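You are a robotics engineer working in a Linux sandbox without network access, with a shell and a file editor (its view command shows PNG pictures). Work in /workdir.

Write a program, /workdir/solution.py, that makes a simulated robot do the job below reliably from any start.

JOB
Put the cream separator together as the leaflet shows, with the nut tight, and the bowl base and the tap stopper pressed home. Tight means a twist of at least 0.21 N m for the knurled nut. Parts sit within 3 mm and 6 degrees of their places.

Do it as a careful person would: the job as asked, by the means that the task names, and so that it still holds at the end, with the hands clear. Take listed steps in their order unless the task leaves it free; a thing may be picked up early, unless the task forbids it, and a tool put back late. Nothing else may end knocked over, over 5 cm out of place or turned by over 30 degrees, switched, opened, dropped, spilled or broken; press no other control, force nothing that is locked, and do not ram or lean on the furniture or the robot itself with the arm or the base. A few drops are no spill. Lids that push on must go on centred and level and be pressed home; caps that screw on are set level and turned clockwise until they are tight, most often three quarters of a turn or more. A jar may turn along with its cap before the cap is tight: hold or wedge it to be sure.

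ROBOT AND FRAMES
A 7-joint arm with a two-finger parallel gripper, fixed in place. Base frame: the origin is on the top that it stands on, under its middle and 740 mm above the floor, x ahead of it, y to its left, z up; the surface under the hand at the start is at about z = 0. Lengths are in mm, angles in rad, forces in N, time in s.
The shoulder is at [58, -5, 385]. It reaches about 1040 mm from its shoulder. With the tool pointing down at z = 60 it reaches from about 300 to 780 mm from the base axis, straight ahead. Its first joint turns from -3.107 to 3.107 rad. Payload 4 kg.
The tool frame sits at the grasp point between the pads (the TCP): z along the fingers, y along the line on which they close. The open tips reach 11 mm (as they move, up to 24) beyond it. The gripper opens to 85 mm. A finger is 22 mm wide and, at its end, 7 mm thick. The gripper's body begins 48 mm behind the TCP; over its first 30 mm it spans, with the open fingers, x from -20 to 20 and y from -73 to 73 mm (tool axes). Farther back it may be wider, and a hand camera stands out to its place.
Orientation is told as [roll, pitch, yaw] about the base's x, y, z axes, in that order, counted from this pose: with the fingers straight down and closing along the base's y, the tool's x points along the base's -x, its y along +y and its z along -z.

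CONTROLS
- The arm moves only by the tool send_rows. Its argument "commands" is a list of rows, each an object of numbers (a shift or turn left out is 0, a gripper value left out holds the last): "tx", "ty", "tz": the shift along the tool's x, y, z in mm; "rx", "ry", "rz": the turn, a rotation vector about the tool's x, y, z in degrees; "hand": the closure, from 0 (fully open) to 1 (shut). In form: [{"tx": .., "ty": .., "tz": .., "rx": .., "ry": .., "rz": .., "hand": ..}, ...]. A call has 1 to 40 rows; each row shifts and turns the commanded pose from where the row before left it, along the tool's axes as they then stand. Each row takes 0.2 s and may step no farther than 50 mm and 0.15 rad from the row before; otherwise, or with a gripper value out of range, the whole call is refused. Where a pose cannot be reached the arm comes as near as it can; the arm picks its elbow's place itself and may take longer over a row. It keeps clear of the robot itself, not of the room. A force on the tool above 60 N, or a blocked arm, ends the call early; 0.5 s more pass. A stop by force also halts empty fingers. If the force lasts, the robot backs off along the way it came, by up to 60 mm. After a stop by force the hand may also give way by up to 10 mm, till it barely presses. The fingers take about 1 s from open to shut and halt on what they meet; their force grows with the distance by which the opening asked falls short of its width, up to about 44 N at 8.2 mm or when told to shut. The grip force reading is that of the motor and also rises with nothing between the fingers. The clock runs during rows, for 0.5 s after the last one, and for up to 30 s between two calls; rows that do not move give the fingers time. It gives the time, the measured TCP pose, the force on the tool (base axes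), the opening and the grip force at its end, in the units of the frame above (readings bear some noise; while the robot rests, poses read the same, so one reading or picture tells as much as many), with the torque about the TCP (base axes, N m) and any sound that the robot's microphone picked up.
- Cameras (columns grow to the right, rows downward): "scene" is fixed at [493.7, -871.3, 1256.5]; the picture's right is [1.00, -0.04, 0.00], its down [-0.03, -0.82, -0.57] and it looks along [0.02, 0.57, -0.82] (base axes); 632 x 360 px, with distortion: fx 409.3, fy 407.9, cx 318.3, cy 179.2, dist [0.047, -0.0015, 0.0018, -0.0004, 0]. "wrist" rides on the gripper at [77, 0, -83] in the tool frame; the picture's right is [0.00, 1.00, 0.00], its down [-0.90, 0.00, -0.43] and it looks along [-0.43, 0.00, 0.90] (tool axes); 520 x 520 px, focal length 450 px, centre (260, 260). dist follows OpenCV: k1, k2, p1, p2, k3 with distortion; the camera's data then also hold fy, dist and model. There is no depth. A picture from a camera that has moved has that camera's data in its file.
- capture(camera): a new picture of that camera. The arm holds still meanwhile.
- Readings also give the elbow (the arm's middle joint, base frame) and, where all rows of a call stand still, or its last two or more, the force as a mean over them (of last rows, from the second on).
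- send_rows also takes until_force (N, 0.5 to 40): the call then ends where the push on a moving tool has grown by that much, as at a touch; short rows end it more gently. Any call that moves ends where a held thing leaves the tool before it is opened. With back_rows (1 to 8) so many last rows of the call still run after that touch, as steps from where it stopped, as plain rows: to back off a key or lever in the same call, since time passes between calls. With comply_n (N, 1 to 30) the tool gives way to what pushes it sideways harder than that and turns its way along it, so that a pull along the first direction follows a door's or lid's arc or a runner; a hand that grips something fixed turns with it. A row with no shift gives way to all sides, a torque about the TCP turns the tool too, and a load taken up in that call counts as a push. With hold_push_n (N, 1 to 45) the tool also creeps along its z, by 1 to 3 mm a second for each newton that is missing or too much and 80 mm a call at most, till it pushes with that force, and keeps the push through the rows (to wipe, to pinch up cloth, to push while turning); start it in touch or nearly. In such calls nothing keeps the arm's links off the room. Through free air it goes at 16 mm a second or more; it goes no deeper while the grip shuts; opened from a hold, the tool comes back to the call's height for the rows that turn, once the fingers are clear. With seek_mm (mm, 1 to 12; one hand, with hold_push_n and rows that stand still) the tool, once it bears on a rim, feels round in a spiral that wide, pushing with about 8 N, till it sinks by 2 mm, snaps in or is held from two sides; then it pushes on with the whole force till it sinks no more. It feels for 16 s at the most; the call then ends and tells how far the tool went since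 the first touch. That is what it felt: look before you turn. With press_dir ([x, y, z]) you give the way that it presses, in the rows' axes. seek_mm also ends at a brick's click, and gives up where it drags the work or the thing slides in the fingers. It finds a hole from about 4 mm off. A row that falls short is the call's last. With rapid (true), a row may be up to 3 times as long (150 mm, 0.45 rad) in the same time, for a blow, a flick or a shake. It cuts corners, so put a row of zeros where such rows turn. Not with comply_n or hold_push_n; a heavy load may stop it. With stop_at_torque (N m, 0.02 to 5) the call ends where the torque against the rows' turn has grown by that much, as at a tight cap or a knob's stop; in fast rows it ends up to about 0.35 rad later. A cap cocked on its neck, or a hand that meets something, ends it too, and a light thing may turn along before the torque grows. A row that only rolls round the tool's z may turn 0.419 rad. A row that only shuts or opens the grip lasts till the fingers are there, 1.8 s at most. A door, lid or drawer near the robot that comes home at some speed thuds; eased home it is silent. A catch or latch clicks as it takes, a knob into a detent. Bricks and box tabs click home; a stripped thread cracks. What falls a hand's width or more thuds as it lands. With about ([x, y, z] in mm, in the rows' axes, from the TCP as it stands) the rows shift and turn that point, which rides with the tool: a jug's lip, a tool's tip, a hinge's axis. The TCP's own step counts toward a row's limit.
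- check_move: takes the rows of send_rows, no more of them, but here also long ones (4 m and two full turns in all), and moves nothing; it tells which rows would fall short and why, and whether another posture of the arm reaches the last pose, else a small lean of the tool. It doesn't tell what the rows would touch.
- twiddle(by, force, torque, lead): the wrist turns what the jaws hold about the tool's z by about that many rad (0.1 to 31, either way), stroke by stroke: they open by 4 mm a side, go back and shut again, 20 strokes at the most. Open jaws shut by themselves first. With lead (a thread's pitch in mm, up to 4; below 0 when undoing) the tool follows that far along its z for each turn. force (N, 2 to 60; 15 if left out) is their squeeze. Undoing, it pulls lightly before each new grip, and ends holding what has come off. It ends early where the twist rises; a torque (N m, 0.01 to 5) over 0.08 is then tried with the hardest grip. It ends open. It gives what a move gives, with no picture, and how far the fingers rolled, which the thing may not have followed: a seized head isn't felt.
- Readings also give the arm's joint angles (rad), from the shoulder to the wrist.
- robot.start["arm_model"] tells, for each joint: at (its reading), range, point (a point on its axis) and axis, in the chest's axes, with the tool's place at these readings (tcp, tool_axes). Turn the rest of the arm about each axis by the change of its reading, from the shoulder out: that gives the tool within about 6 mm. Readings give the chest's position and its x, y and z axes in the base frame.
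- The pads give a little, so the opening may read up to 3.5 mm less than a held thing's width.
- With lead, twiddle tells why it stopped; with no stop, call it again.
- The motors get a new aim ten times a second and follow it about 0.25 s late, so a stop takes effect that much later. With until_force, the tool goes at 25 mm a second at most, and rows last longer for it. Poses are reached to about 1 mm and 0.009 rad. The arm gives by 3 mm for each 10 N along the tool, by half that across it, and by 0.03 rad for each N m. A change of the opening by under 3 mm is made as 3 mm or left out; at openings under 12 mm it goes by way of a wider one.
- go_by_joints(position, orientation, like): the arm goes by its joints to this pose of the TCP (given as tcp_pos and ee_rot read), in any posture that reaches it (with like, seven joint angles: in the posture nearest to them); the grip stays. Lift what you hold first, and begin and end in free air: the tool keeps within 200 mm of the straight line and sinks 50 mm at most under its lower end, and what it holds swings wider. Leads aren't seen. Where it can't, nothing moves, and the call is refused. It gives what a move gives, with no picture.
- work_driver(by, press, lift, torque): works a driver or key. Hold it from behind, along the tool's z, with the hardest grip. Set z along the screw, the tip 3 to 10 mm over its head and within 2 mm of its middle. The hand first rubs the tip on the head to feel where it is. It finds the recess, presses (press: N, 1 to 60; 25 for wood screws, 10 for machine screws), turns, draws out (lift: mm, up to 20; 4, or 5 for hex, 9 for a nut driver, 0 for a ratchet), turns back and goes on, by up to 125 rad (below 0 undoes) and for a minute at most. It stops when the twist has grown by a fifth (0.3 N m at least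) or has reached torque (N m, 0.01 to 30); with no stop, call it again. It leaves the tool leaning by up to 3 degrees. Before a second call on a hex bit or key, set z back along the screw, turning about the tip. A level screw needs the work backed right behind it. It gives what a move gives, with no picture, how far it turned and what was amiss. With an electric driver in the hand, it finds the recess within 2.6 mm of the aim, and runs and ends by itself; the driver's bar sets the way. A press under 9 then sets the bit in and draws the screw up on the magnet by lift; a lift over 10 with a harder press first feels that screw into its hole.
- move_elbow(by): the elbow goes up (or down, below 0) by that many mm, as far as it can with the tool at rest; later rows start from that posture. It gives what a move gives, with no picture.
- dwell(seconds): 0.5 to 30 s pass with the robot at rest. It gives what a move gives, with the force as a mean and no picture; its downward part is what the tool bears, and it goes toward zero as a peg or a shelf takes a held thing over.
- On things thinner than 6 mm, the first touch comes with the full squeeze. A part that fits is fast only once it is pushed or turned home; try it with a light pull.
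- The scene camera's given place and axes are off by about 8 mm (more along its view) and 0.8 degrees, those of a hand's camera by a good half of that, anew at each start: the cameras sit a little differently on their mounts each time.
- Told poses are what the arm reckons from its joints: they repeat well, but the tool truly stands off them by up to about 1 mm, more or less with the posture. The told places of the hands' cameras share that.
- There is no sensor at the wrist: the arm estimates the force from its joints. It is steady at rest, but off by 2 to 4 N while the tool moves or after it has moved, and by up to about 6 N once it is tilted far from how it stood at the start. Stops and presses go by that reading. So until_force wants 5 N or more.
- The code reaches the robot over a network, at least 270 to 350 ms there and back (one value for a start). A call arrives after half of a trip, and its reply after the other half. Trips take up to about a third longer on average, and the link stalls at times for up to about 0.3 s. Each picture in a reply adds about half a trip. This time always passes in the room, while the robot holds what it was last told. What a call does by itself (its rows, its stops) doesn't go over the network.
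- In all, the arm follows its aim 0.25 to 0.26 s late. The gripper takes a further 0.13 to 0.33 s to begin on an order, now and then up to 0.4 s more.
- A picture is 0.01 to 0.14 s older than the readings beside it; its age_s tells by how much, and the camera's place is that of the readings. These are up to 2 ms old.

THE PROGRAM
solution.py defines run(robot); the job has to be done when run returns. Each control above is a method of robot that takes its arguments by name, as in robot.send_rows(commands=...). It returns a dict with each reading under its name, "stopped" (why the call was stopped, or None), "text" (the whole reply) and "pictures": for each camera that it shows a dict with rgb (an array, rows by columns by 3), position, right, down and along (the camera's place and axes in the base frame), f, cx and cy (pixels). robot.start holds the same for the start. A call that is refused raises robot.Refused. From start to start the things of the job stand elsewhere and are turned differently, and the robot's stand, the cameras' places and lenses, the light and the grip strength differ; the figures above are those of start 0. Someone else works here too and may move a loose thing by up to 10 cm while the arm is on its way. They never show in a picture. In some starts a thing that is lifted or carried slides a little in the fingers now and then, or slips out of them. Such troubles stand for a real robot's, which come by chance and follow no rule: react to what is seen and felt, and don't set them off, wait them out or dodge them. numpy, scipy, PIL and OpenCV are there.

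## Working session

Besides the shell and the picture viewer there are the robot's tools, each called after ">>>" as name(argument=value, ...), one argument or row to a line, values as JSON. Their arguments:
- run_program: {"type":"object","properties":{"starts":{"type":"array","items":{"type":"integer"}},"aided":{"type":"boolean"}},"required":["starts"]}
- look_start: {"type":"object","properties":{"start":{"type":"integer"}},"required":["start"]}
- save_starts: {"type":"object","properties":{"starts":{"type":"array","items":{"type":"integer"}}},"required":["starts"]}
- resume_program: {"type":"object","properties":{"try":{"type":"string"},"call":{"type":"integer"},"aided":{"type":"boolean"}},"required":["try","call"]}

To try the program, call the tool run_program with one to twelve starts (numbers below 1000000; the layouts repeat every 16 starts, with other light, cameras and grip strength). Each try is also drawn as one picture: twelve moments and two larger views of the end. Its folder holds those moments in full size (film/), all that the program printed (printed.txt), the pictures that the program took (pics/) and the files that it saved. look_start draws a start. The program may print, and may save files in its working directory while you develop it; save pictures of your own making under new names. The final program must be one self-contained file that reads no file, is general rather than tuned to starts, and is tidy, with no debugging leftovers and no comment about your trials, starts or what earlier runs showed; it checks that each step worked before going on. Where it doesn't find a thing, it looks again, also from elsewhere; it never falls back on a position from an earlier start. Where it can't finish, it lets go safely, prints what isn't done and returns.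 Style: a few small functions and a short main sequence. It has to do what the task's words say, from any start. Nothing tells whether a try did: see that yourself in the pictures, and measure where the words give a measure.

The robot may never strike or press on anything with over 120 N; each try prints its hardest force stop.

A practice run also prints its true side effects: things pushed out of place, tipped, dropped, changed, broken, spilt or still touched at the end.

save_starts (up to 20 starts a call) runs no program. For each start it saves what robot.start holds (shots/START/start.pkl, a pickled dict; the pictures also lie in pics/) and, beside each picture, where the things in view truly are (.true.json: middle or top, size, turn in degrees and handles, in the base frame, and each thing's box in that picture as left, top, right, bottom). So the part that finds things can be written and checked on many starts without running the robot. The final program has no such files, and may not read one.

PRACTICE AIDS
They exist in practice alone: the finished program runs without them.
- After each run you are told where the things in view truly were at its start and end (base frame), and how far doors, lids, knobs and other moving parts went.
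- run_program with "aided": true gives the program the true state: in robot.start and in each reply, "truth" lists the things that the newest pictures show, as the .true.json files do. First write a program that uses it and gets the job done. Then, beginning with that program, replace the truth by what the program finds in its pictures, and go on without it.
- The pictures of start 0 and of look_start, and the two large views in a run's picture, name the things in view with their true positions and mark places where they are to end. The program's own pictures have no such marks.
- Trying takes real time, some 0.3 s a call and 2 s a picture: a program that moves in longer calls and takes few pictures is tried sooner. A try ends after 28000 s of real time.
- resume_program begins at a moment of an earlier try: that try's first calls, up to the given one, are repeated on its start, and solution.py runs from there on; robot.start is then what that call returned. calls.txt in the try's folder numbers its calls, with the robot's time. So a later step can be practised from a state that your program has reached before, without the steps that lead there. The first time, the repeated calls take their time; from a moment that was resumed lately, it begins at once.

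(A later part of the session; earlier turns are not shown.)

```bash
cd /workdir; wc -l src/*.py; cat src/a_parts.py src/b_arm.py
```

```text
  255 src/a_parts.py
  146 src/b_arm.py
  399 src/c_vision.py
  552 src/d_job.py
 1352 total
"""Puts the cream separator together, finding each part with the hand's camera.

Lengths are in mm and angles in rad. A pose is a point and a matrix of axes, in the base frame.
"""
from contextlib import suppress
from dataclasses import dataclass, replace
from functools import cached_property
from itertools import combinations_with_replacement, product

import cv2
import numpy as np
from scipy.optimize import least_squares
from scipy.spatial.transform import Rotation


class Trouble(Exception):
    """A step went wrong."""


# Geometry

UP = np.array([0.0, 0.0, 1.0])
UPRIGHT = np.eye(3)


def turn(vector):
    return Rotation.from_rotvec(vector).as_matrix()


def turn_of(matrix):
    return Rotation.from_matrix(matrix).as_rotvec()


def axes_along(axis):
    return Rotation.align_vectors(axis, UP)[0].as_matrix()


def wrap(angle):
    return (angle + np.pi) % (2 * np.pi) - np.pi


def level(angle):
    return np.stack([np.cos(angle), np.sin(angle), 0 * angle], -1)


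def angle_of(vector):
    return np.arctan2(vector[1], vector[0])


def apart(points, other):
    """Distance as seen from above."""
    return np.linalg.norm((points - other)[..., :2], axis=-1)


def at_height(point, z):
    return np.array([point[0], point[1], z], float)


def lattice(xs, ys, zs):
    return np.stack(np.meshgrid(xs, ys, zs, indexing="ij"), -1).reshape(-1, 3).astype(float)


def span(half, step):
    return np.arange(-half, half + step / 2, step)


def circle(radius, z, count):
    return level(np.arange(count) * 2 * np.pi / count) * radius + UP * z


def rings(corners):
    """Points on circles of these radii and heights, and the tangents there."""
    points = np.vstack([circle(r, z, int(20 + 1.5 * r)) for r, z in corners])
    return points, level(angle_of(points.T) + np.pi / 2)


def balls(points, radius):
    return np.column_stack([points, np.full(len(points), radius)])


# The parts

LEANS = span(1.2, 0.1)


@dataclass(eq=False)
class Part:
    """A round part: its shape and colour, where it belongs and how it is held."""

    name: str
    outline: list                # (radius, height) of the upper side, from the axis outward
    edges: tuple                 # the corners of the outline that show as circles
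    paint: tuple                 # (radius, height) of a band in the part's colour
    tint: tuple                  # that colour as log(red / green), log(blue / green), and its slack
    seat: float = 0              # height of the foot in the machine
    width: float = 0             # the gripper's opening on it
    hold: tuple = (0, 0)         # (radius, height) of the top of what is pinched
    bite: float = 0              # how far the fingers reach below that
    leans: tuple = (0, 0.15, 0.3, 0.45, 0.6, 0.8, -0.15, -0.3)
    waists: tuple = ()           # (width, height, bite) of other holds, for when it lies askew
    rests: tuple = (0, 8)        # heights at which its foot may stand while it is loose
    lowest: float = 0            # the hand has no room to take its foot lower than this
    tube: float = None           # where its tube points, counted from the housing's label
    sides: tuple = ()            # the corners from which a wall that shows in profile runs
    least: float = 0.5           # the share of its edges that has to show for it to count as seen
    upturned: bool = False       # this is its shape when it stands on its head

    @property
    def radius(self):
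        return max(r for r, _ in self.outline)

    @property
    def height(self):
        return max(z for _, z in self.outline)

    @property
    def steady(self):
        """The tilt at which it balances on the edge of its foot."""
        return np.arctan2(self.radius, self.body[:, 2].mean())

    @property
    def other_holds(self):
        waists = self.waists or [(self.width, self.hold[1], self.bite)]
        return [replace(self, width=width, hold=(self.hold[0], z), bite=bite, leans=LEANS) for width, z, bite in waists]

    @cached_property
    def rims(self):
        return rings([self.outline[i] for i in self.edges])

    @cached_property
    def underside(self):
        return rings([self.outline[-1], *[(r, 0) for r, _ in self.outline[:1] if r]])

    @cached_property
    def section(self):
        """The inside of the outline, in cells of a quarter mm."""
        corners = [(self.outline[0][0], 0), *self.outline, (self.outline[-1][0], 0)]
        filled = cv2.fillPoly(np.zeros((400, 400), np.uint8), [np.int32(np.array(corners) * 4)], 1)
        return cv2.erode(filled, np.ones((5, 5)), borderValue=0) > 0

    @cached_property
    def body(self):
        """Balls (x, y, z, radius) that cover the part."""
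        line = np.vstack([np.linspace(a, b, int(np.hypot(*np.subtract(a, b)) / 7) + 2)[1:]
                          for a, b in zip(self.outline, self.outline[1:])])
        skin = balls(np.vstack([circle(r, z, int(r) + 3) for r, z in line]), 0)
        return skin if self.tube is None else np.r_[skin, balls(lattice(range(60, 113, 4), [0], [12, 23]), 7)]


GREY = (0.03, -0.12, 0.27)
HOUSING = Part("housing", [(3, 65), (5, 63), (5, 53), (14, 53), (14, 50), (53.5, 50), (53.5, 78), (57, 78),
                           (60, 8), (70, 8), (70, 0)], (3, 6, 7, 9), (35, 50), (0.5, -0.15, 0.35))
BASE = Part("bowl base", [(4.75, 92), (7, 89), (7, 12), (28, 12), (30, 10), (30, 8), (39, 8), (39, 0)],
            (0, 3, 6), (20, 12), GREY, seat=54, width=14, hold=(0, 90), bite=28, sides=(1,),
            waists=[(14, 55, 9)])
RING = Part("sealing ring", [(31, 0), (31, 4), (37, 4), (37, 0)], (1, 2), (34, 4), (0.06, -0.17, 0.3),
            seat=61, width=5, hold=(34, 4), bite=6, leans=(0.85,), rests=(18, 0, 8), lowest=71)
DISTRIBUTOR = Part("milk distributor", [(7.25, 55), (9, 55), (9, 17.5), (30, 5.5), (30, 0)], (0, 1, 3),
                   (20, 11), (0.25, -1.0, 0.4), seat=66.4, width=20.5, hold=(0, 55), bite=20,
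                   waists=[(20.5, 42, 9)])
DISC = Part("bowl disc", [(11.25, 14), (16, 14), (30, 2), (30, 0)], (0, 1, 2), (23, 8), GREY,
            seat=74.4, width=58.5, hold=(0, 2), bite=5, leans=(0,), rests=(20, 0, 8), lowest=84,
            waists=[(58.5, 1, 8)])
TOP_DISC = replace(DISC, name="top disc", outline=[(11.25, 22), (16, 22), (16, 14), (30, 2), (30, 0)],
                   edges=(0, 1, 3), seat=102.3)
UPTURNED_DISC = replace(DISC, name="upturned disc", outline=[(11.25, 2), (16, 2), (30, 14), (30, 12)],
                        hold=(0, 14), waists=[(58.5, 13, 10)], rests=(0, 8, 16), upturned=True)
DISCS = [DISC, TOP_DISC, UPTURNED_DISC]
HOOD = Part("bowl hood", [(7.4, 68), (21, 68), (21, 56.5), (36, 42), (36, 0)], (0, 1, 3), (15, 68), GREY,
            seat=65.4, width=42, hold=(0, 68), bite=11, waists=[(42, 62, 9), (72, 30, 9)])
NUT = Part("knurled nut", [(7.5, 11), (14.2, 11), (14.2, 0)], (0, 1), (11, 11), (0.15, -0.6, 0.7),
           seat=143.3, width=29.5, hold=(0, 11), bite=8.5, waists=[(29.5, 5.5, 4)])
MILK_SPOUT = Part("milk spout", [(41, 10), (53, 10), (53, 41.5), (57, 41.5), (57, 7)], (0, 2, 3), (47, 10),
                  (-0.23, 0.17, 0.28), seat=71, width=5, hold=(55, 41.5), bite=20, tube=np.radians(-60))
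CREAM_SPOUT = Part("cream spout", [(33.5, 10.5), (53, 10.5), (53, 45), (57, 45), (57, 7)], (0, 2, 3), (44, 10.5),
                   (0.14, -0.75, 0.35), seat=105.5, width=5, hold=(55, 45), bite=22, tube=np.radians(75))
CHAMBER = Part("float chamber", [(0, 10), (26.5, 10), (26.5, 18), (29.5, 18), (29.5, 10), (53, 10), (53, 37),
                                 (57, 37), (57, 7)], (2, 3, 6, 7), (41, 10), GREY,
               seat=143, width=5, hold=(55, 37), bite=19)
FLOAT = Part("float", [(0, 23), (6.3, 23), (6.3, 11), (25, 11), (25, 0)], (1, 3), (17, 11), (0.36, -0.44, 0.38),
             seat=153, width=13.5, hold=(0, 23), bite=10.5, waists=[(50, 5.5, 4)])
TANK = Part("milk tank", [(8, 28), (12, 28), (12, 10), (54, 10), (77, 38), (77, 73), (80, 73), (80, 38)],
            (0, 1, 3, 5, 6), (35, 10), GREY, seat=173, width=5, hold=(78.5, 73), bite=25)
STOPPER = Part("tap stopper", [(0, 80), (9, 80), (11, 78), (11, 66), (5.8, 63), (5.8, 4), (4, 0)], (2, 3, 6),
               (0, 72), GREY, seat=183.5, width=21.7, hold=(0, 72), bite=9, sides=(2, 4),
               leans=(-0.2, -0.3), least=0.3, waists=[(21.7, 72, 9), (11.6, 50, 5), (11.6, 38, 5), (11.6, 26, 5)])

LEAFLET_ORDER = [BASE, RING, DISTRIBUTOR, *[DISC] * 7, TOP_DISC, HOOD, NUT, MILK_SPOUT, CREAM_SPOUT,
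                 CHAMBER, FLOAT, TANK, STOPPER]
DISC_PITCH = 3.95
NUT_TIGHT_SEAT = 133.5


@dataclass(eq=False)
class Thing:
    """A part at a pose. Its z runs up its axis from the foot, and its x along its tube."""

    part: Part
    foot: np.ndarray
    axes: np.ndarray

    def place(self, points):
        return self.foot + points @ self.axes.T

    def moved(self, shift, spin=UPRIGHT, about=None):
        about = self.foot if about is None else about
        return Thing(self.part, about + shift + spin @ (self.foot - about), spin @ self.axes)

    def stood_up(self):
        return self.moved(0, axes_along(self.axes[:, 2]).T)

    def laid_at(self, spot):
        return self.moved(at_height(spot - self.middle, -self.bottom))

    def relative_to(self, pose):
        return Thing(self.part, (self.foot - pose[0]) @ pose[1], pose[1].T @ self.axes)

    def carried_to(self, pose):
        return Thing(self.part, pose[0] + pose[1] @ self.foot, pose[1] @ self.axes)

    @property
    def tilt(self):
        """The angle by which it has to tip to stand the right way up."""
        return np.arccos(np.clip(-self.axes[2, 2] if self.part.upturned else self.axes[2, 2], -1, 1))

    @property
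    def is_level(self):
        return np.sin(self.tilt) < 0.2

    @property
    def is_askew(self):
        return np.sin(self.tilt) > 0.01

    @property
    def middle(self):
        return self.place(UP * self.part.height / 2)

    @property
    def bottom(self):
        return self.foot[2] + min(0, (self.part.body[:, :3] @ self.axes[2]).min())

    @property
    def is_flat(self):
        """Its rim lies so close to the ground that the finger tips have to touch that."""
        return self.foot[2] < 12 and self.part.bite > self.part.hold[1]

    @property
    def body(self):
        return balls(self.place(self.part.body[:, :3]), self.part.body[:, 3])

    @property
    def grip_point(self):
        return self.place(UP * self.part.hold[1])


# The arm

FLIP = np.diag([1.0, -1.0, -1.0])
SHOULDER = np.array([58.0, 0.0, 385.0])
UPPER_ARM, FOREARM, HAND = 421.0, 314.0, 309.5
HOME = np.array([520.0, 0.0, 380.0])
HOME_JOINTS = [0, 0.3, 0, 1.6, 0, 1.25, 0]
CAMERA_AT = np.array([77.0, 0.0, -83.0])
CAMERA_ALONG = np.array([-0.43, 0.0, 0.9])


def bearing(point):
    return angle_of(point - SHOULDER)


def tool_axes(heading, lean=0.0, roll=0.0):
    """The camera's side faces the heading; the fingers lean toward it."""
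    return Rotation.from_euler("ZYX", [heading, -lean, roll]).as_matrix() @ FLIP


def tool_angles(axes):
    (xx, _, _), (yx, _, _), (zx, zy, zz) = axes @ FLIP
    return np.array([np.arctan2(yx, xx), np.arcsin(np.clip(zx, -1, 1)), np.arctan2(zy, zz)])


def tip_reach(opening):
    """How far the finger tips stand beyond the TCP."""
    return np.sqrt(57.5**2 - (opening / 2 - 5.5) ** 2) - 33


def strain(point, axes):
    """How awkward a pose is for the arm with its elbow up; infinite where it is out of reach."""
    wrist = point - HAND * axes[:, 2] - SHOULDER
    stretch, out = np.linalg.norm(wrist), level(angle_of(wrist))
    swing = wrap(tool_angles(axes)[0] - bearing(point))
    if not 255 < stretch < 722 or abs(swing) > 2.7 or apart(wrist, 0) < 150:
        return np.inf
    bend = np.arccos((stretch**2 + FOREARM**2 - UPPER_ARM**2) / (2 * stretch * FOREARM))
    pitch = np.arcsin(wrist[2] / stretch) - bend
    forearm = out * np.cos(pitch) + UP * np.sin(pitch)
    hinge = np.cross(forearm, axes[:, 2])
    hinge = hinge * np.sign(hinge @ np.cross(UP, out) + 0.5 * np.linalg.norm(hinge))
    flex, roll = np.arccos(forearm @ axes[:, 2]), np.arctan2(hinge @ axes[:, 0], -hinge @ axes[:, 1])
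    if flex > 1.9 or abs(roll) > 2.75:
        return np.inf
    return (0.1 * swing**2 + max(0, abs(roll) - 2.3) * 3 + max(0, flex - 1.5) * 2
            + max(0, stretch - 680) / 20 + max(0, 300 - stretch) / 30)


def between(start, end, step, swing=0.0):
    """Poses on the straight way to the end. The hand turns the way round that its last joint allows."""
    first, last = tool_angles(start[1]), tool_angles(end[1])
    first[0] = bearing(start[0]) + swing + wrap(first[0] - bearing(start[0]) - swing)
    last[0] = bearing(end[0]) + wrap(last[0] - bearing(end[0]))
    count = int(max(np.linalg.norm(end[0] - start[0]), np.abs(last - first).sum() * step / 0.14) / step) + 1
    return [(start[0] + u * (end[0] - start[0]), tool_axes(*first + u * (last - first)))
            for u in np.arange(1, count + 1) / count]


def viewpoint(target, distance, swing, leans):
    """The first pose in reach from which the camera has the target in its clear field."""
    for lean in leans:
        axes = tool_axes(bearing(target) + swing, lean)
        point = target - axes @ (CAMERA_AT + distance * (CAMERA_ALONG + [0.1, 0, 0]))
        if strain(point, axes) < 3:
            return point, axes
    return None


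class Arm:
    def __init__(self, robot):
        self.robot, self.sounds = robot, ""
        self.note(robot.start)
        self.aim, self.asked, self.load = self.pose, self.opening, None

    def note(self, reply):
        self.reply, self.opening = reply, reply["gripper_width"]
        self.point = np.array(reply["tcp_pos"], float)
        self.axes = Rotation.from_euler("xyz", reply["ee_rot"]).as_matrix() @ np.diag([-1.0, 1.0, -1.0])
        self.pose = self.point, self.axes
        self.sounds += str(reply.get("heard") or "")
        return reply

    def send(self, point, axes=None, step=40, **options):
        """Heads straight for a pose, and tells whether the arm got there."""
        axes = self.aim[1] if axes is None else axes
        poses = [self.aim, *between(self.aim, (point, axes), step, self.reply["joint angles"][6] / 2)]
        names = "tx", "ty", "tz", "rx", "ry", "rz"
        rows = [dict(zip(names, np.r_[a.T @ (q - p), np.degrees(turn_of(a.T @ b))].tolist()))
                for (p, a), (q, b) in zip(poses, poses[1:])]
        for i in range(0, len(rows), 40):
            if self.note(self.robot.send_rows(commands=rows[i:i + 40], **options))["stopped"]:
                break
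        off, askew = self.point - point, turn_of(self.axes @ axes.T)
        there = np.linalg.norm(off) < 2.5 and np.linalg.norm(askew) < 0.025 and not self.reply["stopped"]
        share = 0.25 if there else 1
        self.aim = point + share * off, turn(share * askew) @ axes
        if self.load is not None and self.opening < self.load - 3:
            self.load = None
            raise Trouble("it slipped out of the fingers")
        return there

    def move(self, point, axes=None, step=40):
        axes = self.aim[1] if axes is None else axes
        if not any(self.send(point, axes, step) for _ in range(3)):
            raise Trouble("the arm did not get where it was sent")

    def rise(self, z):
        if z > self.point[2] + 2:
            self.move(at_height(self.aim[0], z), step=20)

    def clear_off(self):
        """Takes the hand well up and to the middle, and brings the elbow back over the arm."""
        self.send(at_height(self.aim[0], max(self.point[2], HOME[2])), step=20)
        self.send(HOME, tool_axes(0))
        if self.is_wound:
            with suppress(self.robot.Refused):
                self.note(self.robot.go_by_joints(position=HOME.tolist(), orientation=[0, 0, np.pi], like=HOME_JOINTS))
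                self.aim = self.pose

    @property
    def is_wound(self):
        """The elbow has drifted aside, where the first joint runs out of its range."""
        return abs(self.reply["joint angles"][2]) > 1.2

    def grip(self, opening):
        opening = np.clip(opening, 0, 85)
        self.load = None
        if opening != self.asked:
            self.note(self.robot.send_rows(commands=[{"hand": float(1 - opening / 85)}]))
            self.asked = opening

    def roll(self, swing, sink=0.0, **options):
        """Rolls the upright hand to a heading counted from its bearing, and then sinks it a little."""
        angle = float(np.degrees(wrap(tool_angles(self.axes)[0] - bearing(self.point)) - swing))
        count = int(abs(angle) / 23) + 1
        self.note(self.robot.send_rows(commands=[{"rz": angle / count}] * count + [{"tz": sink}], **options))
        self.aim = self.pose
        return not self.reply["stopped"]

    def twiddle(self, **options):
        self.note(self.robot.twiddle(**options))
        self.aim, self.asked = self.pose, None
        return self.reply
```

```bash
cd /workdir; cat src/d_job.py
```

```text
class Eye:
    """Takes the hand's camera to where it can see, and measures what it shows."""

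    HOUSING_VIEWS = [(0, 0, 170), (-1.1, 0.4, 230), (-2.2, 0, 150), (0, -0.3, 250), (1.1, 0.4, 170), (2.2, 0, 230)]
    TABLE_SPOTS = lattice([-90, 170], [-410, -140, 140, 410], [0])[[0, 4, 5, 1, 2, 6, 7, 3]]

    def __init__(self, robot, arm):
        self.robot, self.arm, self.mount = robot, arm, np.zeros(6)

    def look(self):
        picture = self.robot.capture(camera="wrist")["pictures"]["wrist"]
        return View(picture, self.arm.pose, self.arm.opening, self.mount)

    def look_down_on(self, target):
        if self.arm.is_wound:
            self.arm.clear_off()
        self.arm.send(*viewpoint(target, 450, 0, (0.3, 0.15, 0.45, 0, 0.6, -0.2, 0.75, -0.4)) or self.arm.aim)
        return self.look()

    def look_twice(self):
        """Two views side by side, which tell depth."""
        point, axes = self.arm.aim
        views = []
        for side in (-45, 45):
            self.arm.send(point + side * axes[:, 1], axes)
            views.append(self.look())
        return views

    def find_housing(self):
        """Sweeps the table for the housing, and looks at it from all sides."""
        for angle in (0, 0.7, -0.7, 1.4, -1.4, 2.1, -2.1, 0.35, -0.35, 1.05, -1.05):
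            target = at_height(SHOULDER + 480 * level(angle), 0)
            feet = target + lattice(span(280, 2), span(280, 2), [0])
            scores = likeness(HOUSING, [self.look_down_on(target)], feet)
            if scores.max() > 0.22:
                foot = feet[scores.argmax()]
                return self.look_at_housing(foot), foot
        raise Trouble("the housing was not found")

    def look_at_housing(self, foot):
        views = []
        for swing, lean, z in self.HOUSING_VIEWS:
            self.arm.send(at_height(foot, z), tool_axes(bearing(foot) + swing, lean))
            views.append(self.look())
        self.arm.rise(330)
        return views + [self.look_down_on(foot + aside) for aside in circle(160, 0, 5)]

    def measure_housing(self, views, foot):
        housing, self.mount = calibrate(views, Thing(HOUSING, foot, UPRIGHT))
        return housing.moved(0, turn(UP * find_front(views, housing.foot)))

    def look_around(self, housing, attempt):
        """Views of the whole table, from other places at each attempt."""
        return [self.look_down_on(spot + 60 * min(attempt, 1) * level(2.4 * attempt))
                for spot in housing.place(self.TABLE_SPOTS)]

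    def sight(self, thing):
        """Looks at a loose thing, which should be about where it was."""
        views = [self.look()]
        guesses = [thing, *(replace(thing, part=part) for part in DISCS if thing.part in DISCS)]
        seen = locate(guesses, views, lattice(span(14, 1), span(14, 1), [0]), 0.1, 1e-4 if thing.is_level else 0.01)
        if seen.quality < thing.part.least or seen.thing.part is not thing.part:
            raise Trouble("it is not where it was")
        return aligned_to_tube(seen.thing, views, 0.4)

    def sight_askew(self, thing):
        """Looks at a thing that lies or leans. The stopper's head rests either on the table or on the board."""
        heights, lift = ([0, 8], 0.3) if thing.part is STOPPER else ([-4, 0, 4], 2)
        tilts = np.r_[[0 * UP], circle(0.07, 0, 8), circle(0.15, 0, 12)] @ thing.axes.T
        guesses = [thing.moved(0, turn(tilt), thing.grip_point) for tilt in tilts]
        seen = locate(guesses, self.look_twice(), lattice(span(16, 1), span(16, 1), heights), lift, 0.03)
        if seen.quality < thing.part.least:
            raise Trouble("it is not where it was")
        return seen.thing

    def sight_held(self, thing):
        """Looks how a thing sits between the fingers, where it may have slid or tipped."""
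        views, (point, axes) = [self.look()], self.arm.pose
        kept = locate([thing], views, lattice(span(4, 0.5), span(4, 0.5), [0]), 0.1, 0.01 if thing.part.sides else 1e-3)
        guesses = [thing.moved(0, turn(axes[:, 1] * a), point + axes[:, 2] * 15) for a in sorted(span(0.3, 0.05), key=abs)]
        slid = locate(guesses, views, lattice(span(8, 1), [-1, 0, 1], np.arange(-6, 13, 1.5)) @ axes.T, 2, 0.01)
        seen = slid if slid.merit > kept.merit + 0.15 * kept.due else kept
        return aligned_to_tube(seen.thing if seen.quality > 0.4 else thing, views, 0.4)

    def sight_seated(self, seat):
        """Looks how a part sits in the machine. Gives None where it is not there."""
        views = self.look_twice()
        guesses = [seat.moved(0, turn(tilt)) for tilt in (0 * UP, *circle(0.08, 0, 6))]
        seen = locate(guesses, views, lattice(span(10, 1), span(10, 1), np.arange(-4, 13, 2)), 2, 0.02)
        there = seen.quality > seat.part.least and seen.thing.foot[2] > seat.foot[2] - 2.5
        return aligned_to_tube(seen.thing, views, 1.5) if there else None


# Planning

SPARE_OPENING = 11
PARTS_TOP = 95
EASY = 6


def hand_boxes(opening):
    """Lower and upper corners of boxes that cover one half of the hand, in the tool frame."""
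    inner, tip = opening / 2, tip_reach(opening)
    return np.array([[(-11, inner, tip - 14), (11, inner + 9, tip)],
                     [(-11, inner, tip - 38), (11, inner + 14, tip - 14)],
                     [(-18, inner, tip - 52), (18, inner + 26, tip - 38)],
                     [(-20, -73, -78), (20, 73, -48)],
                     [(-45, -50, -320), (45, 50, -78)],
                     [(58, -20, -105), (97, 20, -66)],
                     [(-68, -48, -170), (84, 48, -112)]])


def crowding(pose, width, obstacles):
    """Grows as the hand, opened round that width, comes close to the obstacles, which are balls."""
    local = (obstacles[:, :3] - pose[0]) @ pose[1]
    near = (abs(local[:, :2]) < 125).all(1) & (local[:, 2] < 55)
    local, radii = local[near], obstacles[near, 3]
    local[:, 1] = abs(local[:, 1])
    low, high = hand_boxes(width + SPARE_OPENING).transpose(1, 0, 2)[:, :, None]
    outside = np.maximum(low - local, local - high)
    gaps = (np.linalg.norm(outside.clip(0), axis=-1) + outside.max(-1).clip(None, 0)).min(0) - radii
    return np.exp(-gaps.clip(-3) / 2.5).sum() * 0.5


def headroom(pose):
    """How far the hand, but for its fingers, stays over the table."""
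    return pose[0][2] + (hand_boxes(0)[2:] * pose[1][2]).min(1).sum(1).min()


def pinch(thing, heading, lean, side):
    """The hand's pose that has the pinched surface in the middle of what the pads cover."""
    part, axes, top = thing.part, tool_axes(heading, lean), thing.grip_point
    bite = min(part.bite, top[2] - 1)
    cos, tan = np.cos(lean), max(abs(np.tan(lean)), 1e-6)
    middle = (min(22 * cos, bite / tan) - bite * tan) / 2 - 11 * cos
    tips = top + side * part.hold[0] * axes[:, 1] - np.sign(lean) * middle * level(heading)
    return tips + UP * (11 * cos * tan - bite) - axes[:, 2] * tip_reach(part.width), axes


def squared(held, side):
    """A thing, given in the tool frame, as the closing pads centre and align it."""
    axis, top = held.axes[:, 2], held.grip_point
    shift = np.array([0, -side * held.part.hold[0] - top[1], 0])
    return held.moved(shift, turn(np.cross(axis, axis * [1, 0, 1])), top)


def carrying(held, goal):
    """The hand's pose that brings a thing, given in the tool frame, to the goal."""
    axes = goal.axes @ held.axes.T
    return goal.foot - axes @ held.foot, axes


def hang(held, *poses):
    """How high the TCP has to pass over things, with this thing in the fingers."""
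    points = np.r_[held.body[:, :3], lattice([97], [0], [-66, -105])]
    return max(25, *(-(points @ axes[2]).min() for _, axes in poses)) + 20


def poses_along(route):
    return [pose for a, b in zip(route, route[1:]) for pose in [a, *between(a, b, 100)]]


def set_down(held, lean):
    """The cost and the pose of a held thing that the leaning hand has brought as low as the table allows."""
    goal = held.carried_to((0 * UP, tool_axes(0, lean))).laid_at(0 * UP)
    fall = max(0, 6 - headroom(carrying(held, goal)))
    cost = 8 * goal.tilt / goal.part.steady + fall / 4 if goal.tilt < goal.part.steady else np.inf
    return cost, goal.moved(UP * fall)


@dataclass
class Plan:
    cost: float
    thing: Thing = None
    grasp: tuple = None    # heading, lean and side
    goal: Thing = None


class Bench:
    """What stands on the table, and the ways for the hand among it."""

    def __init__(self, housing, loose, views):
        self.housing, self.loose, self.stack = housing, loose, [housing]
        self.rack_heading, self.pegs, self.rack = find_rack(loose)
        self.leaflet = find_leaflet(views, housing)
        self.spots = [thing.foot for thing in loose if thing.part.radius > 29 and thing.foot[2] < 1]
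        self.random = np.random.default_rng(0)

    def take(self, part):
        """Takes the next such thing off the list: one that has fallen, or else the nearest."""
        things = [t for t in self.loose if t.part is part or t.part is UPTURNED_DISC and part in DISCS]
        thing = min(things, key=lambda t: (t.tilt < 0.01, apart(t.foot, self.housing.foot)), default=None)
        self.loose = [other for other in self.loose if other is not thing]
        return thing

    def free_spots(self, thing):
        """The roomiest places on the table that other parts have left, or between these."""
        others = np.vstack([self.cover(thing)[:, :3], *(other.foot for other in self.loose)])
        spots = np.array([(a + b) / 2 for a, b in combinations_with_replacement(self.spots, 2)])
        rooms = np.array([apart(others, spot).min() for spot in spots])
        return spots[rooms > min(rooms.max() - 5, max(45, thing.part.radius + 15))]

    def seat(self, part):
        z = part.seat + DISC_PITCH * (part is DISC) * sum(thing.part is DISC for thing in self.stack)
        centre = self.stack[-1].foot if part in (FLOAT, STOPPER) else self.housing.foot
        return Thing(part, at_height(centre, self.housing.foot[2] + z), turn(UP * (part.tube or 0)) @ self.housing.axes)

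    @property
    def tight_nut(self):
        return Thing(NUT, self.housing.foot + UP * NUT_TIGHT_SEAT, UPRIGHT)

    def seats(self, thing):
        """The poses in the machine that will do for the thing."""
        seat = self.seat(thing.part)
        if thing.part.tube is not None:
            return [seat]
        return [replace(seat, axes=turn(UP * a) @ thing.stood_up().axes) for a in np.radians(range(0, 360, 15))]

    def is_seated(self, thing, slack):
        seat = self.seat(thing.part)
        askew = turn_of(thing.axes @ seat.axes.T)
        return apart(thing.foot, seat.foot) < slack and thing.foot[2] < seat.foot[2] + 2.8 and abs(askew).max() < 0.09

    def ceiling(self, point):
        """The height of what may stand under the hand at this point."""
        top = max(PARTS_TOP, *(thing.foot[2] + thing.part.height for thing in self.stack))
        return top if apart(point, self.housing.foot) < 260 else PARTS_TOP

    def route(self, start, end, clearance):
        """Poses from above the start to above the end that keep the TCP that far over everything."""
        poses = [(at_height(p, max(p[2], self.ceiling(p) + clearance)), axes) for p, axes in (start, end)]
        for point, axes in between(*sorted(poses, key=lambda pose: pose[0][2]), 20):
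            if self.ceiling(point) + clearance > point[2] + 1:
                return [poses[0], (at_height(point, self.ceiling(point) + clearance), axes), poses[1]]
        return poses

    def meets_leaflet(self, route):
        return any(crowding(pose, 60, self.leaflet) > 3 for pose in poses_along(route))

    def passable(self, start, end, clearance):
        route = self.route(start, end, clearance)
        return all(strain(*pose) < np.inf for pose in poses_along(route)) and not self.meets_leaflet(route)

    def cover(self, thing):
        """Balls over all but the thing's own bowl. What juts out of the machine bars the way down, too."""
        machine = np.vstack([part.body for part in self.stack])
        jutting = machine[apart(machine[:, :3], self.housing.foot) > 72]
        below = np.vstack([jutting - [0, 0, drop, 0] for drop in range(35, 240, 35)])
        tube = thing.body[thing.body[:, 3] > 0]
        return np.vstack([self.rack, self.leaflet, machine, below, tube, *(other.body for other in self.loose)])

    def grasps(self, thing):
        """Headings, leans and sides from which the pads meet the thing squarely."""
        racked = thing.part is RING and apart(thing.foot, self.pegs[-1]) < 25
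        headings = self.rack_heading + np.radians(range(0, 360, 180 if racked else 15))
        if not thing.is_level:
            headings = angle_of(thing.axes[:, 2]) + np.array([0] if thing.part is STOPPER else [0, np.pi])
        return product(headings, thing.part.leans, (1, -1) if thing.part.hold[0] else (1,))

    def picks(self, thing, obstacles, variety):
        for grasp in self.grasps(thing):
            pose = pinch(thing, *grasp)
            cost = strain(*pose) + 2 * abs(grasp[1]) + variety * self.random.random()
            if cost < np.inf and headroom(pose) > 3:
                yield Plan(cost + crowding(pose, thing.part.width, obstacles), thing, grasp)

    def plan(self, thing, holds, goals_for, variety):
        """The easiest way to pinch the thing and to bring it to one of the goals, each of which has a cost."""
        best, obstacles = Plan(np.inf), self.cover(thing)
        picks = [pick for hold in holds for pick in self.picks(replace(thing, part=hold), obstacles, variety)]
        for pick in sorted(picks, key=lambda pick: pick.cost):
            start = pinch(pick.thing, *pick.grasp)
            held = pick.thing.relative_to(start)
            for extra, goal in goals_for(held) if pick.cost < best.cost else ():
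                end = carrying(held, goal)
                cost = pick.cost + extra + strain(*end)
                if cost < best.cost and headroom(end) > 5:
                    cost += crowding(end, held.part.width, obstacles)
                    if cost < best.cost and self.passable(start, end, hang(held, start, end)):
                        best = replace(pick, cost=cost, goal=goal)
        return best

    def plan_seating(self, thing, variety=0):
        seats = [(0, seat) for seat in self.seats(thing)]
        return self.plan(thing, [thing.part], lambda held: seats, variety)

    def plan_shifting(self, stopper, variety):
        """A way to lay the stopper where the hand can easily take it by its head and stand it up."""
        places = [lying_stopper(spot + 30 * level(heading), heading)
                  for spot in self.free_spots(stopper) for heading in span(3, 0.4)]
        places = sorted(((3 * self.plan_seating(place).cost, place) for place in places), key=lambda pair: pair[0])
        return self.plan(stopper, STOPPER.other_holds, lambda held: places, variety)

    def plan_righting(self, thing, variety):
        """A way to let a fallen thing down on the table so that it settles on its foot."""
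        spots = self.free_spots(thing)

        def goals_for(held):
            cost, goal = min((set_down(held, lean) for lean in LEANS), key=lambda pair: pair[0])
            for spot, heading in product(spots if cost < np.inf else (), span(3, 0.3)):
                yield cost, goal.moved(at_height(spot, 0), turn(UP * heading), 0 * UP)
        return self.plan(thing, thing.part.other_holds, goals_for, variety)


# The job

class Job:
    def __init__(self, robot):
        self.robot, self.arm = robot, Arm(robot)
        self.eye = Eye(robot, self.arm)
        self.todo = list(LEAFLET_ORDER)
        self.bench = self.held = self.origin = None

    def take_stock(self):
        """Finds the housing, and around it the parts and what else stands in the way."""
        self.let_go()
        close, foot = self.eye.find_housing()
        housing, around = self.eye.measure_housing(close, foot), []
        for attempt in range(3):
            around += self.eye.look_around(housing, attempt)
            housing = self.eye.measure_housing(close + around, housing.foot)
            loose = find_things(around, self.todo, housing)
            if len(loose) == len(self.todo):
                break
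        self.bench = Bench(housing, loose, around)

    def search(self, part, attempt):
        """Looks over the whole table anew. A nut that lies on its head slips down past the thread."""
        self.let_go()
        bench = self.bench
        views = self.eye.look_around(bench.housing, attempt)
        bench.loose = find_things(views, self.todo, bench.housing, bench.pegs, lost=part)
        thing = bench.take(part)
        if thing:
            return self.study(thing)
        nut = part is NUT and self.inspect(bench.tight_nut)
        if not nut:
            raise Trouble("it was not found")
        return nut.moved(0, FLIP, nut.middle)

    def travel(self, point, axes, clearance=45, step=40):
        route = self.bench.route(self.arm.aim, (point, axes), clearance)
        if self.bench.meets_leaflet(route):
            raise Trouble("the leaflet is in the way")
        self.arm.rise(route[0][0][2])
        for pose in route[1:]:
            self.arm.move(*pose, step)

    def reach_for(self, plan):
        """Brings the open fingers round the thing, and tells where it is."""
        arm, (heading, lean, side) = self.arm, plan.grasp
        point, axes = pinch(plan.thing, *plan.grasp)
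        self.travel(point + UP * 60, axes)
        arm.grip(plan.thing.part.width + SPARE_OPENING)
        thing = self.eye.sight(plan.thing) if lean > -0.45 else plan.thing
        point, axes = pinch(thing, heading + turn_of(thing.axes @ plan.thing.axes.T)[2], lean, side)
        arm.move(at_height(point, arm.aim[0][2]), axes)
        free = arm.send(point - UP * 12 * thing.is_flat, step=10, until_force=8)
        if arm.point[2] > point[2] + 4:
            raise Trouble("the fingers met something on their way down")
        if not free and not thing.is_flat:
            arm.move(arm.aim[0] + UP * 1.5)
        return thing

    def pick(self, plan):
        if plan.thing is None:
            raise Trouble("it is out of reach")
        arm, part = self.arm, plan.thing.part
        self.origin = self.reach_for(plan)
        arm.grip(part.width - 9)
        if abs(arm.opening - part.width) > 3:
            raise Trouble("the fingers missed it")
        self.held, arm.load = squared(self.origin.relative_to(arm.pose), plan.grasp[2]), arm.opening
        arm.move(arm.aim[0] + UP * 25, step=8)

    def put(self, goal):
        """Carries the held thing to the goal, lowers it till it bears there, and lets go."""
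        arm, end = self.arm, carrying(self.held, goal)
        self.travel(*end, hang(self.held, arm.pose, end), step=30)
        above = arm.point[2]
        for nudge in (0 * UP, 0 * UP, *circle(2, 0, 5)):
            self.held = self.eye.sight_held(self.held.carried_to(arm.pose)).relative_to(arm.pose)
            if self.lower(goal.moved(nudge)):
                self.tip(self.held.carried_to(arm.pose))
                arm.grip(self.held.part.width + SPARE_OPENING - 1)
                arm.rise(arm.point[2] + 45)
                return
            arm.rise(above)
        raise Trouble("it would not go down in its place")

    def lower(self, goal):
        arm, (point, axes) = self.arm, carrying(self.held, goal)
        arm.move(point + UP * (self.held.carried_to(arm.aim).foot[2] - goal.foot[2]), axes)
        miss = at_height(goal.foot - self.held.carried_to(arm.pose).foot, 0)
        if np.linalg.norm(miss) > 0.7:
            arm.move(arm.aim[0] + miss, axes)
            point = at_height(arm.aim[0], point[2])
        arm.send(point - UP * 5, step=10, until_force=7)
        drop = max(goal.part.lowest - goal.foot[2], 0) if goal.foot[2] > 40 else 4
        return arm.point[2] < point[2] + drop + 4

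    def tip(self, thing):
        """Rolls a thing that stands on its edge on toward its foot, as far as it swivels between the pads."""
        if 0.7 < thing.tilt / thing.part.steady < 1.2 and thing.bottom < 3:
            edge = thing.body[thing.body[:, 2].argmin(), :3]
            hinge = level(angle_of(np.cross(thing.axes[:, 2], UP))) * (-1 if thing.part.upturned else 1)
            tipped = thing.moved(-UP, turn(hinge * (thing.tilt - 0.6 * thing.part.steady)), edge)
            self.arm.send(self.arm.aim[0] + tipped.grip_point - thing.grip_point, step=4, until_force=20)

    def let_go(self):
        """Puts back what the hand still holds, and takes the open hand well up."""
        try:
            if self.arm.load is not None:
                self.put(self.origin)
        except Trouble as trouble:
            print(f"{self.origin.part.name}: {trouble}")
        self.arm.grip(self.arm.opening + SPARE_OPENING)
        self.arm.clear_off()
        self.arm.grip(85)

    def study(self, thing):
        """Takes a close look at a thing unless it stands upright."""
        if not thing or not thing.is_askew:
            return thing
        self.travel(*viewpoint(thing.middle, 230, 0, (0.3, 0, 0.6, -0.3)) or self.arm.aim)
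        return self.eye.sight_askew(thing)

    def bring(self, thing, variety):
        """Carries a thing to its seat, after righting or shifting it on the table if it cannot go straight there."""
        for _ in range(3):
            if thing.tilt < 0.2 or thing.part is STOPPER:
                plan = self.bench.plan_seating(thing, variety)
                if thing.is_level or plan.cost < EASY + 2 * variety:
                    return self.carry(plan)
                plan = self.bench.plan_shifting(thing, variety)
                self.carry(plan)
                thing = self.study(plan.goal)
            else:
                self.carry(self.bench.plan_righting(thing, variety))
                thing = self.search(self.todo[0], variety)
        raise Trouble("it would not stay as it was set down")

    def carry(self, plan):
        self.pick(plan)
        self.put(plan.goal)

    def inspect(self, seat):
        """Looks for a part on its seat, if need be from a second side."""
        part = seat.part
        target, distance, swing = seat.foot + UP * part.height, 150 + 1.4 * part.radius, 0
        if part.tube is not None:
            target, distance = target + 30 * seat.axes[:, 0], 270
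            swing = np.clip(wrap(angle_of(seat.axes[:, 0]) - bearing(target)), -2.2, 2.2)
        for aside in (0, 1 if swing < 0 else -1):
            try:
                self.travel(*viewpoint(target, distance, swing + aside, (0, 0.2, 0.4)) or self.arm.aim)
            except Trouble:
                self.arm.clear_off()
            seen = self.eye.sight_seated(seat)
            if seen:
                return seen
        return None

    def centre_ring(self, ring):
        """Pushes a ring that rides on the bowl base's boss off it, with fingers that open astride the spindle."""
        arm, boss = self.arm, self.bench.stack[-1].place(UP * 12)
        ways = [tool_axes(angle_of(ring.foot - boss) + side * np.pi / 2, 0.7) for side in (1, -1)]
        axes = min(ways, key=lambda axes: strain(boss, axes))
        point = boss - axes @ [-11, 0, tip_reach(24)]
        self.travel(point, axes)
        arm.grip(22)
        arm.move(point + UP * 20)
        for opening in (34, 47):
            arm.send(point - UP * 6, step=10, until_force=6)
            arm.grip(opening)
        arm.grip(34)
        arm.rise(point[2] + 100)

    def seat(self, part):
        """Brings a part onto its seat. Till it is seen there, it is sought and taken anew."""
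        self.arm.sounds, thing = "", None
        for attempt in range(8):
            try:
                if self.arm.is_wound:
                    self.arm.clear_off()
                if thing and part is RING and apart(thing.foot, self.bench.housing.foot) > 1 and attempt % 3:
                    self.centre_ring(thing)
                else:
                    thing = thing or not attempt and self.study(self.bench.take(part)) or self.search(part, attempt)
                    self.bring(thing, attempt)
            except Trouble as trouble:
                print(f"{part.name}: {trouble}")
                self.let_go()
            thing = self.inspect(self.bench.seat(part))
            if thing and self.bench.is_seated(thing, slack=2 + 0.15 * attempt):
                self.bench.stack.append(thing)
                return thing
        raise Trouble(f"the {part.name} could not be put in")

    def press_home(self, thing):
        """Pushes on the top of a part with shut fingers till it snaps in."""
        arm, top = self.arm, thing.place(UP * thing.part.height) + UP * tip_reach(0)
        self.travel(top + UP * 20, tool_axes(bearing(top)))
        arm.grip(0)
        for _ in range(3):
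            arm.move(top + UP * 8)
            arm.send(top - UP * 25, step=5, until_force=40)
            if "snap" in arm.sounds:
                return
        raise Trouble(f"the {thing.part.name} did not snap in")

    def spin_down(self, nut):
        """Runs the loose nut down its thread in long, light strokes till it begins to bear."""
        arm, (point, axes) = self.arm, pinch(nut, bearing(nut.foot) + 2.2, 0, 1)
        self.travel(point + UP * 20, axes)
        arm.grip(NUT.width + SPARE_OPENING)
        arm.send(point, step=10, until_force=8)
        for _ in range(int(nut.foot[2] - NUT_TIGHT_SEAT)):
            arm.grip(NUT.width - 4.5)
            free = arm.roll(-2.2, stop_at_torque=0.25)
            arm.grip(NUT.width + SPARE_OPENING)
            arm.roll(2.2, sink=1.0 * free)
            if not free:
                break

    def tighten(self, nut):
        """Screws the nut down till the twist rises, and sees that it has come down onto the hood."""
        tight = self.bench.tight_nut
        for _ in range(5):
            self.spin_down(nut)
            reply = self.arm.twiddle(by=8, force=20, torque=0.4, lead=1.5)
            nut = self.inspect(tight) or nut
            if "torque asked for" in reply["text"] and nut.foot[2] < tight.foot[2] + 2:
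                return
        raise Trouble("the nut did not screw down tight")


def run(robot):
    job = Job(robot)
    try:
        job.take_stock()
        for part in LEAFLET_ORDER:
            thing = job.seat(part)
            if part in (BASE, STOPPER):
                job.press_home(thing)
            if part is NUT:
                job.tighten(thing)
            job.todo.remove(part)
    except (Trouble, robot.Refused) as trouble:
        print(f"Stopped: {trouble}. Not done: {', '.join(part.name for part in job.todo)}.")
    with suppress(Trouble, robot.Refused):
        job.let_go()
```

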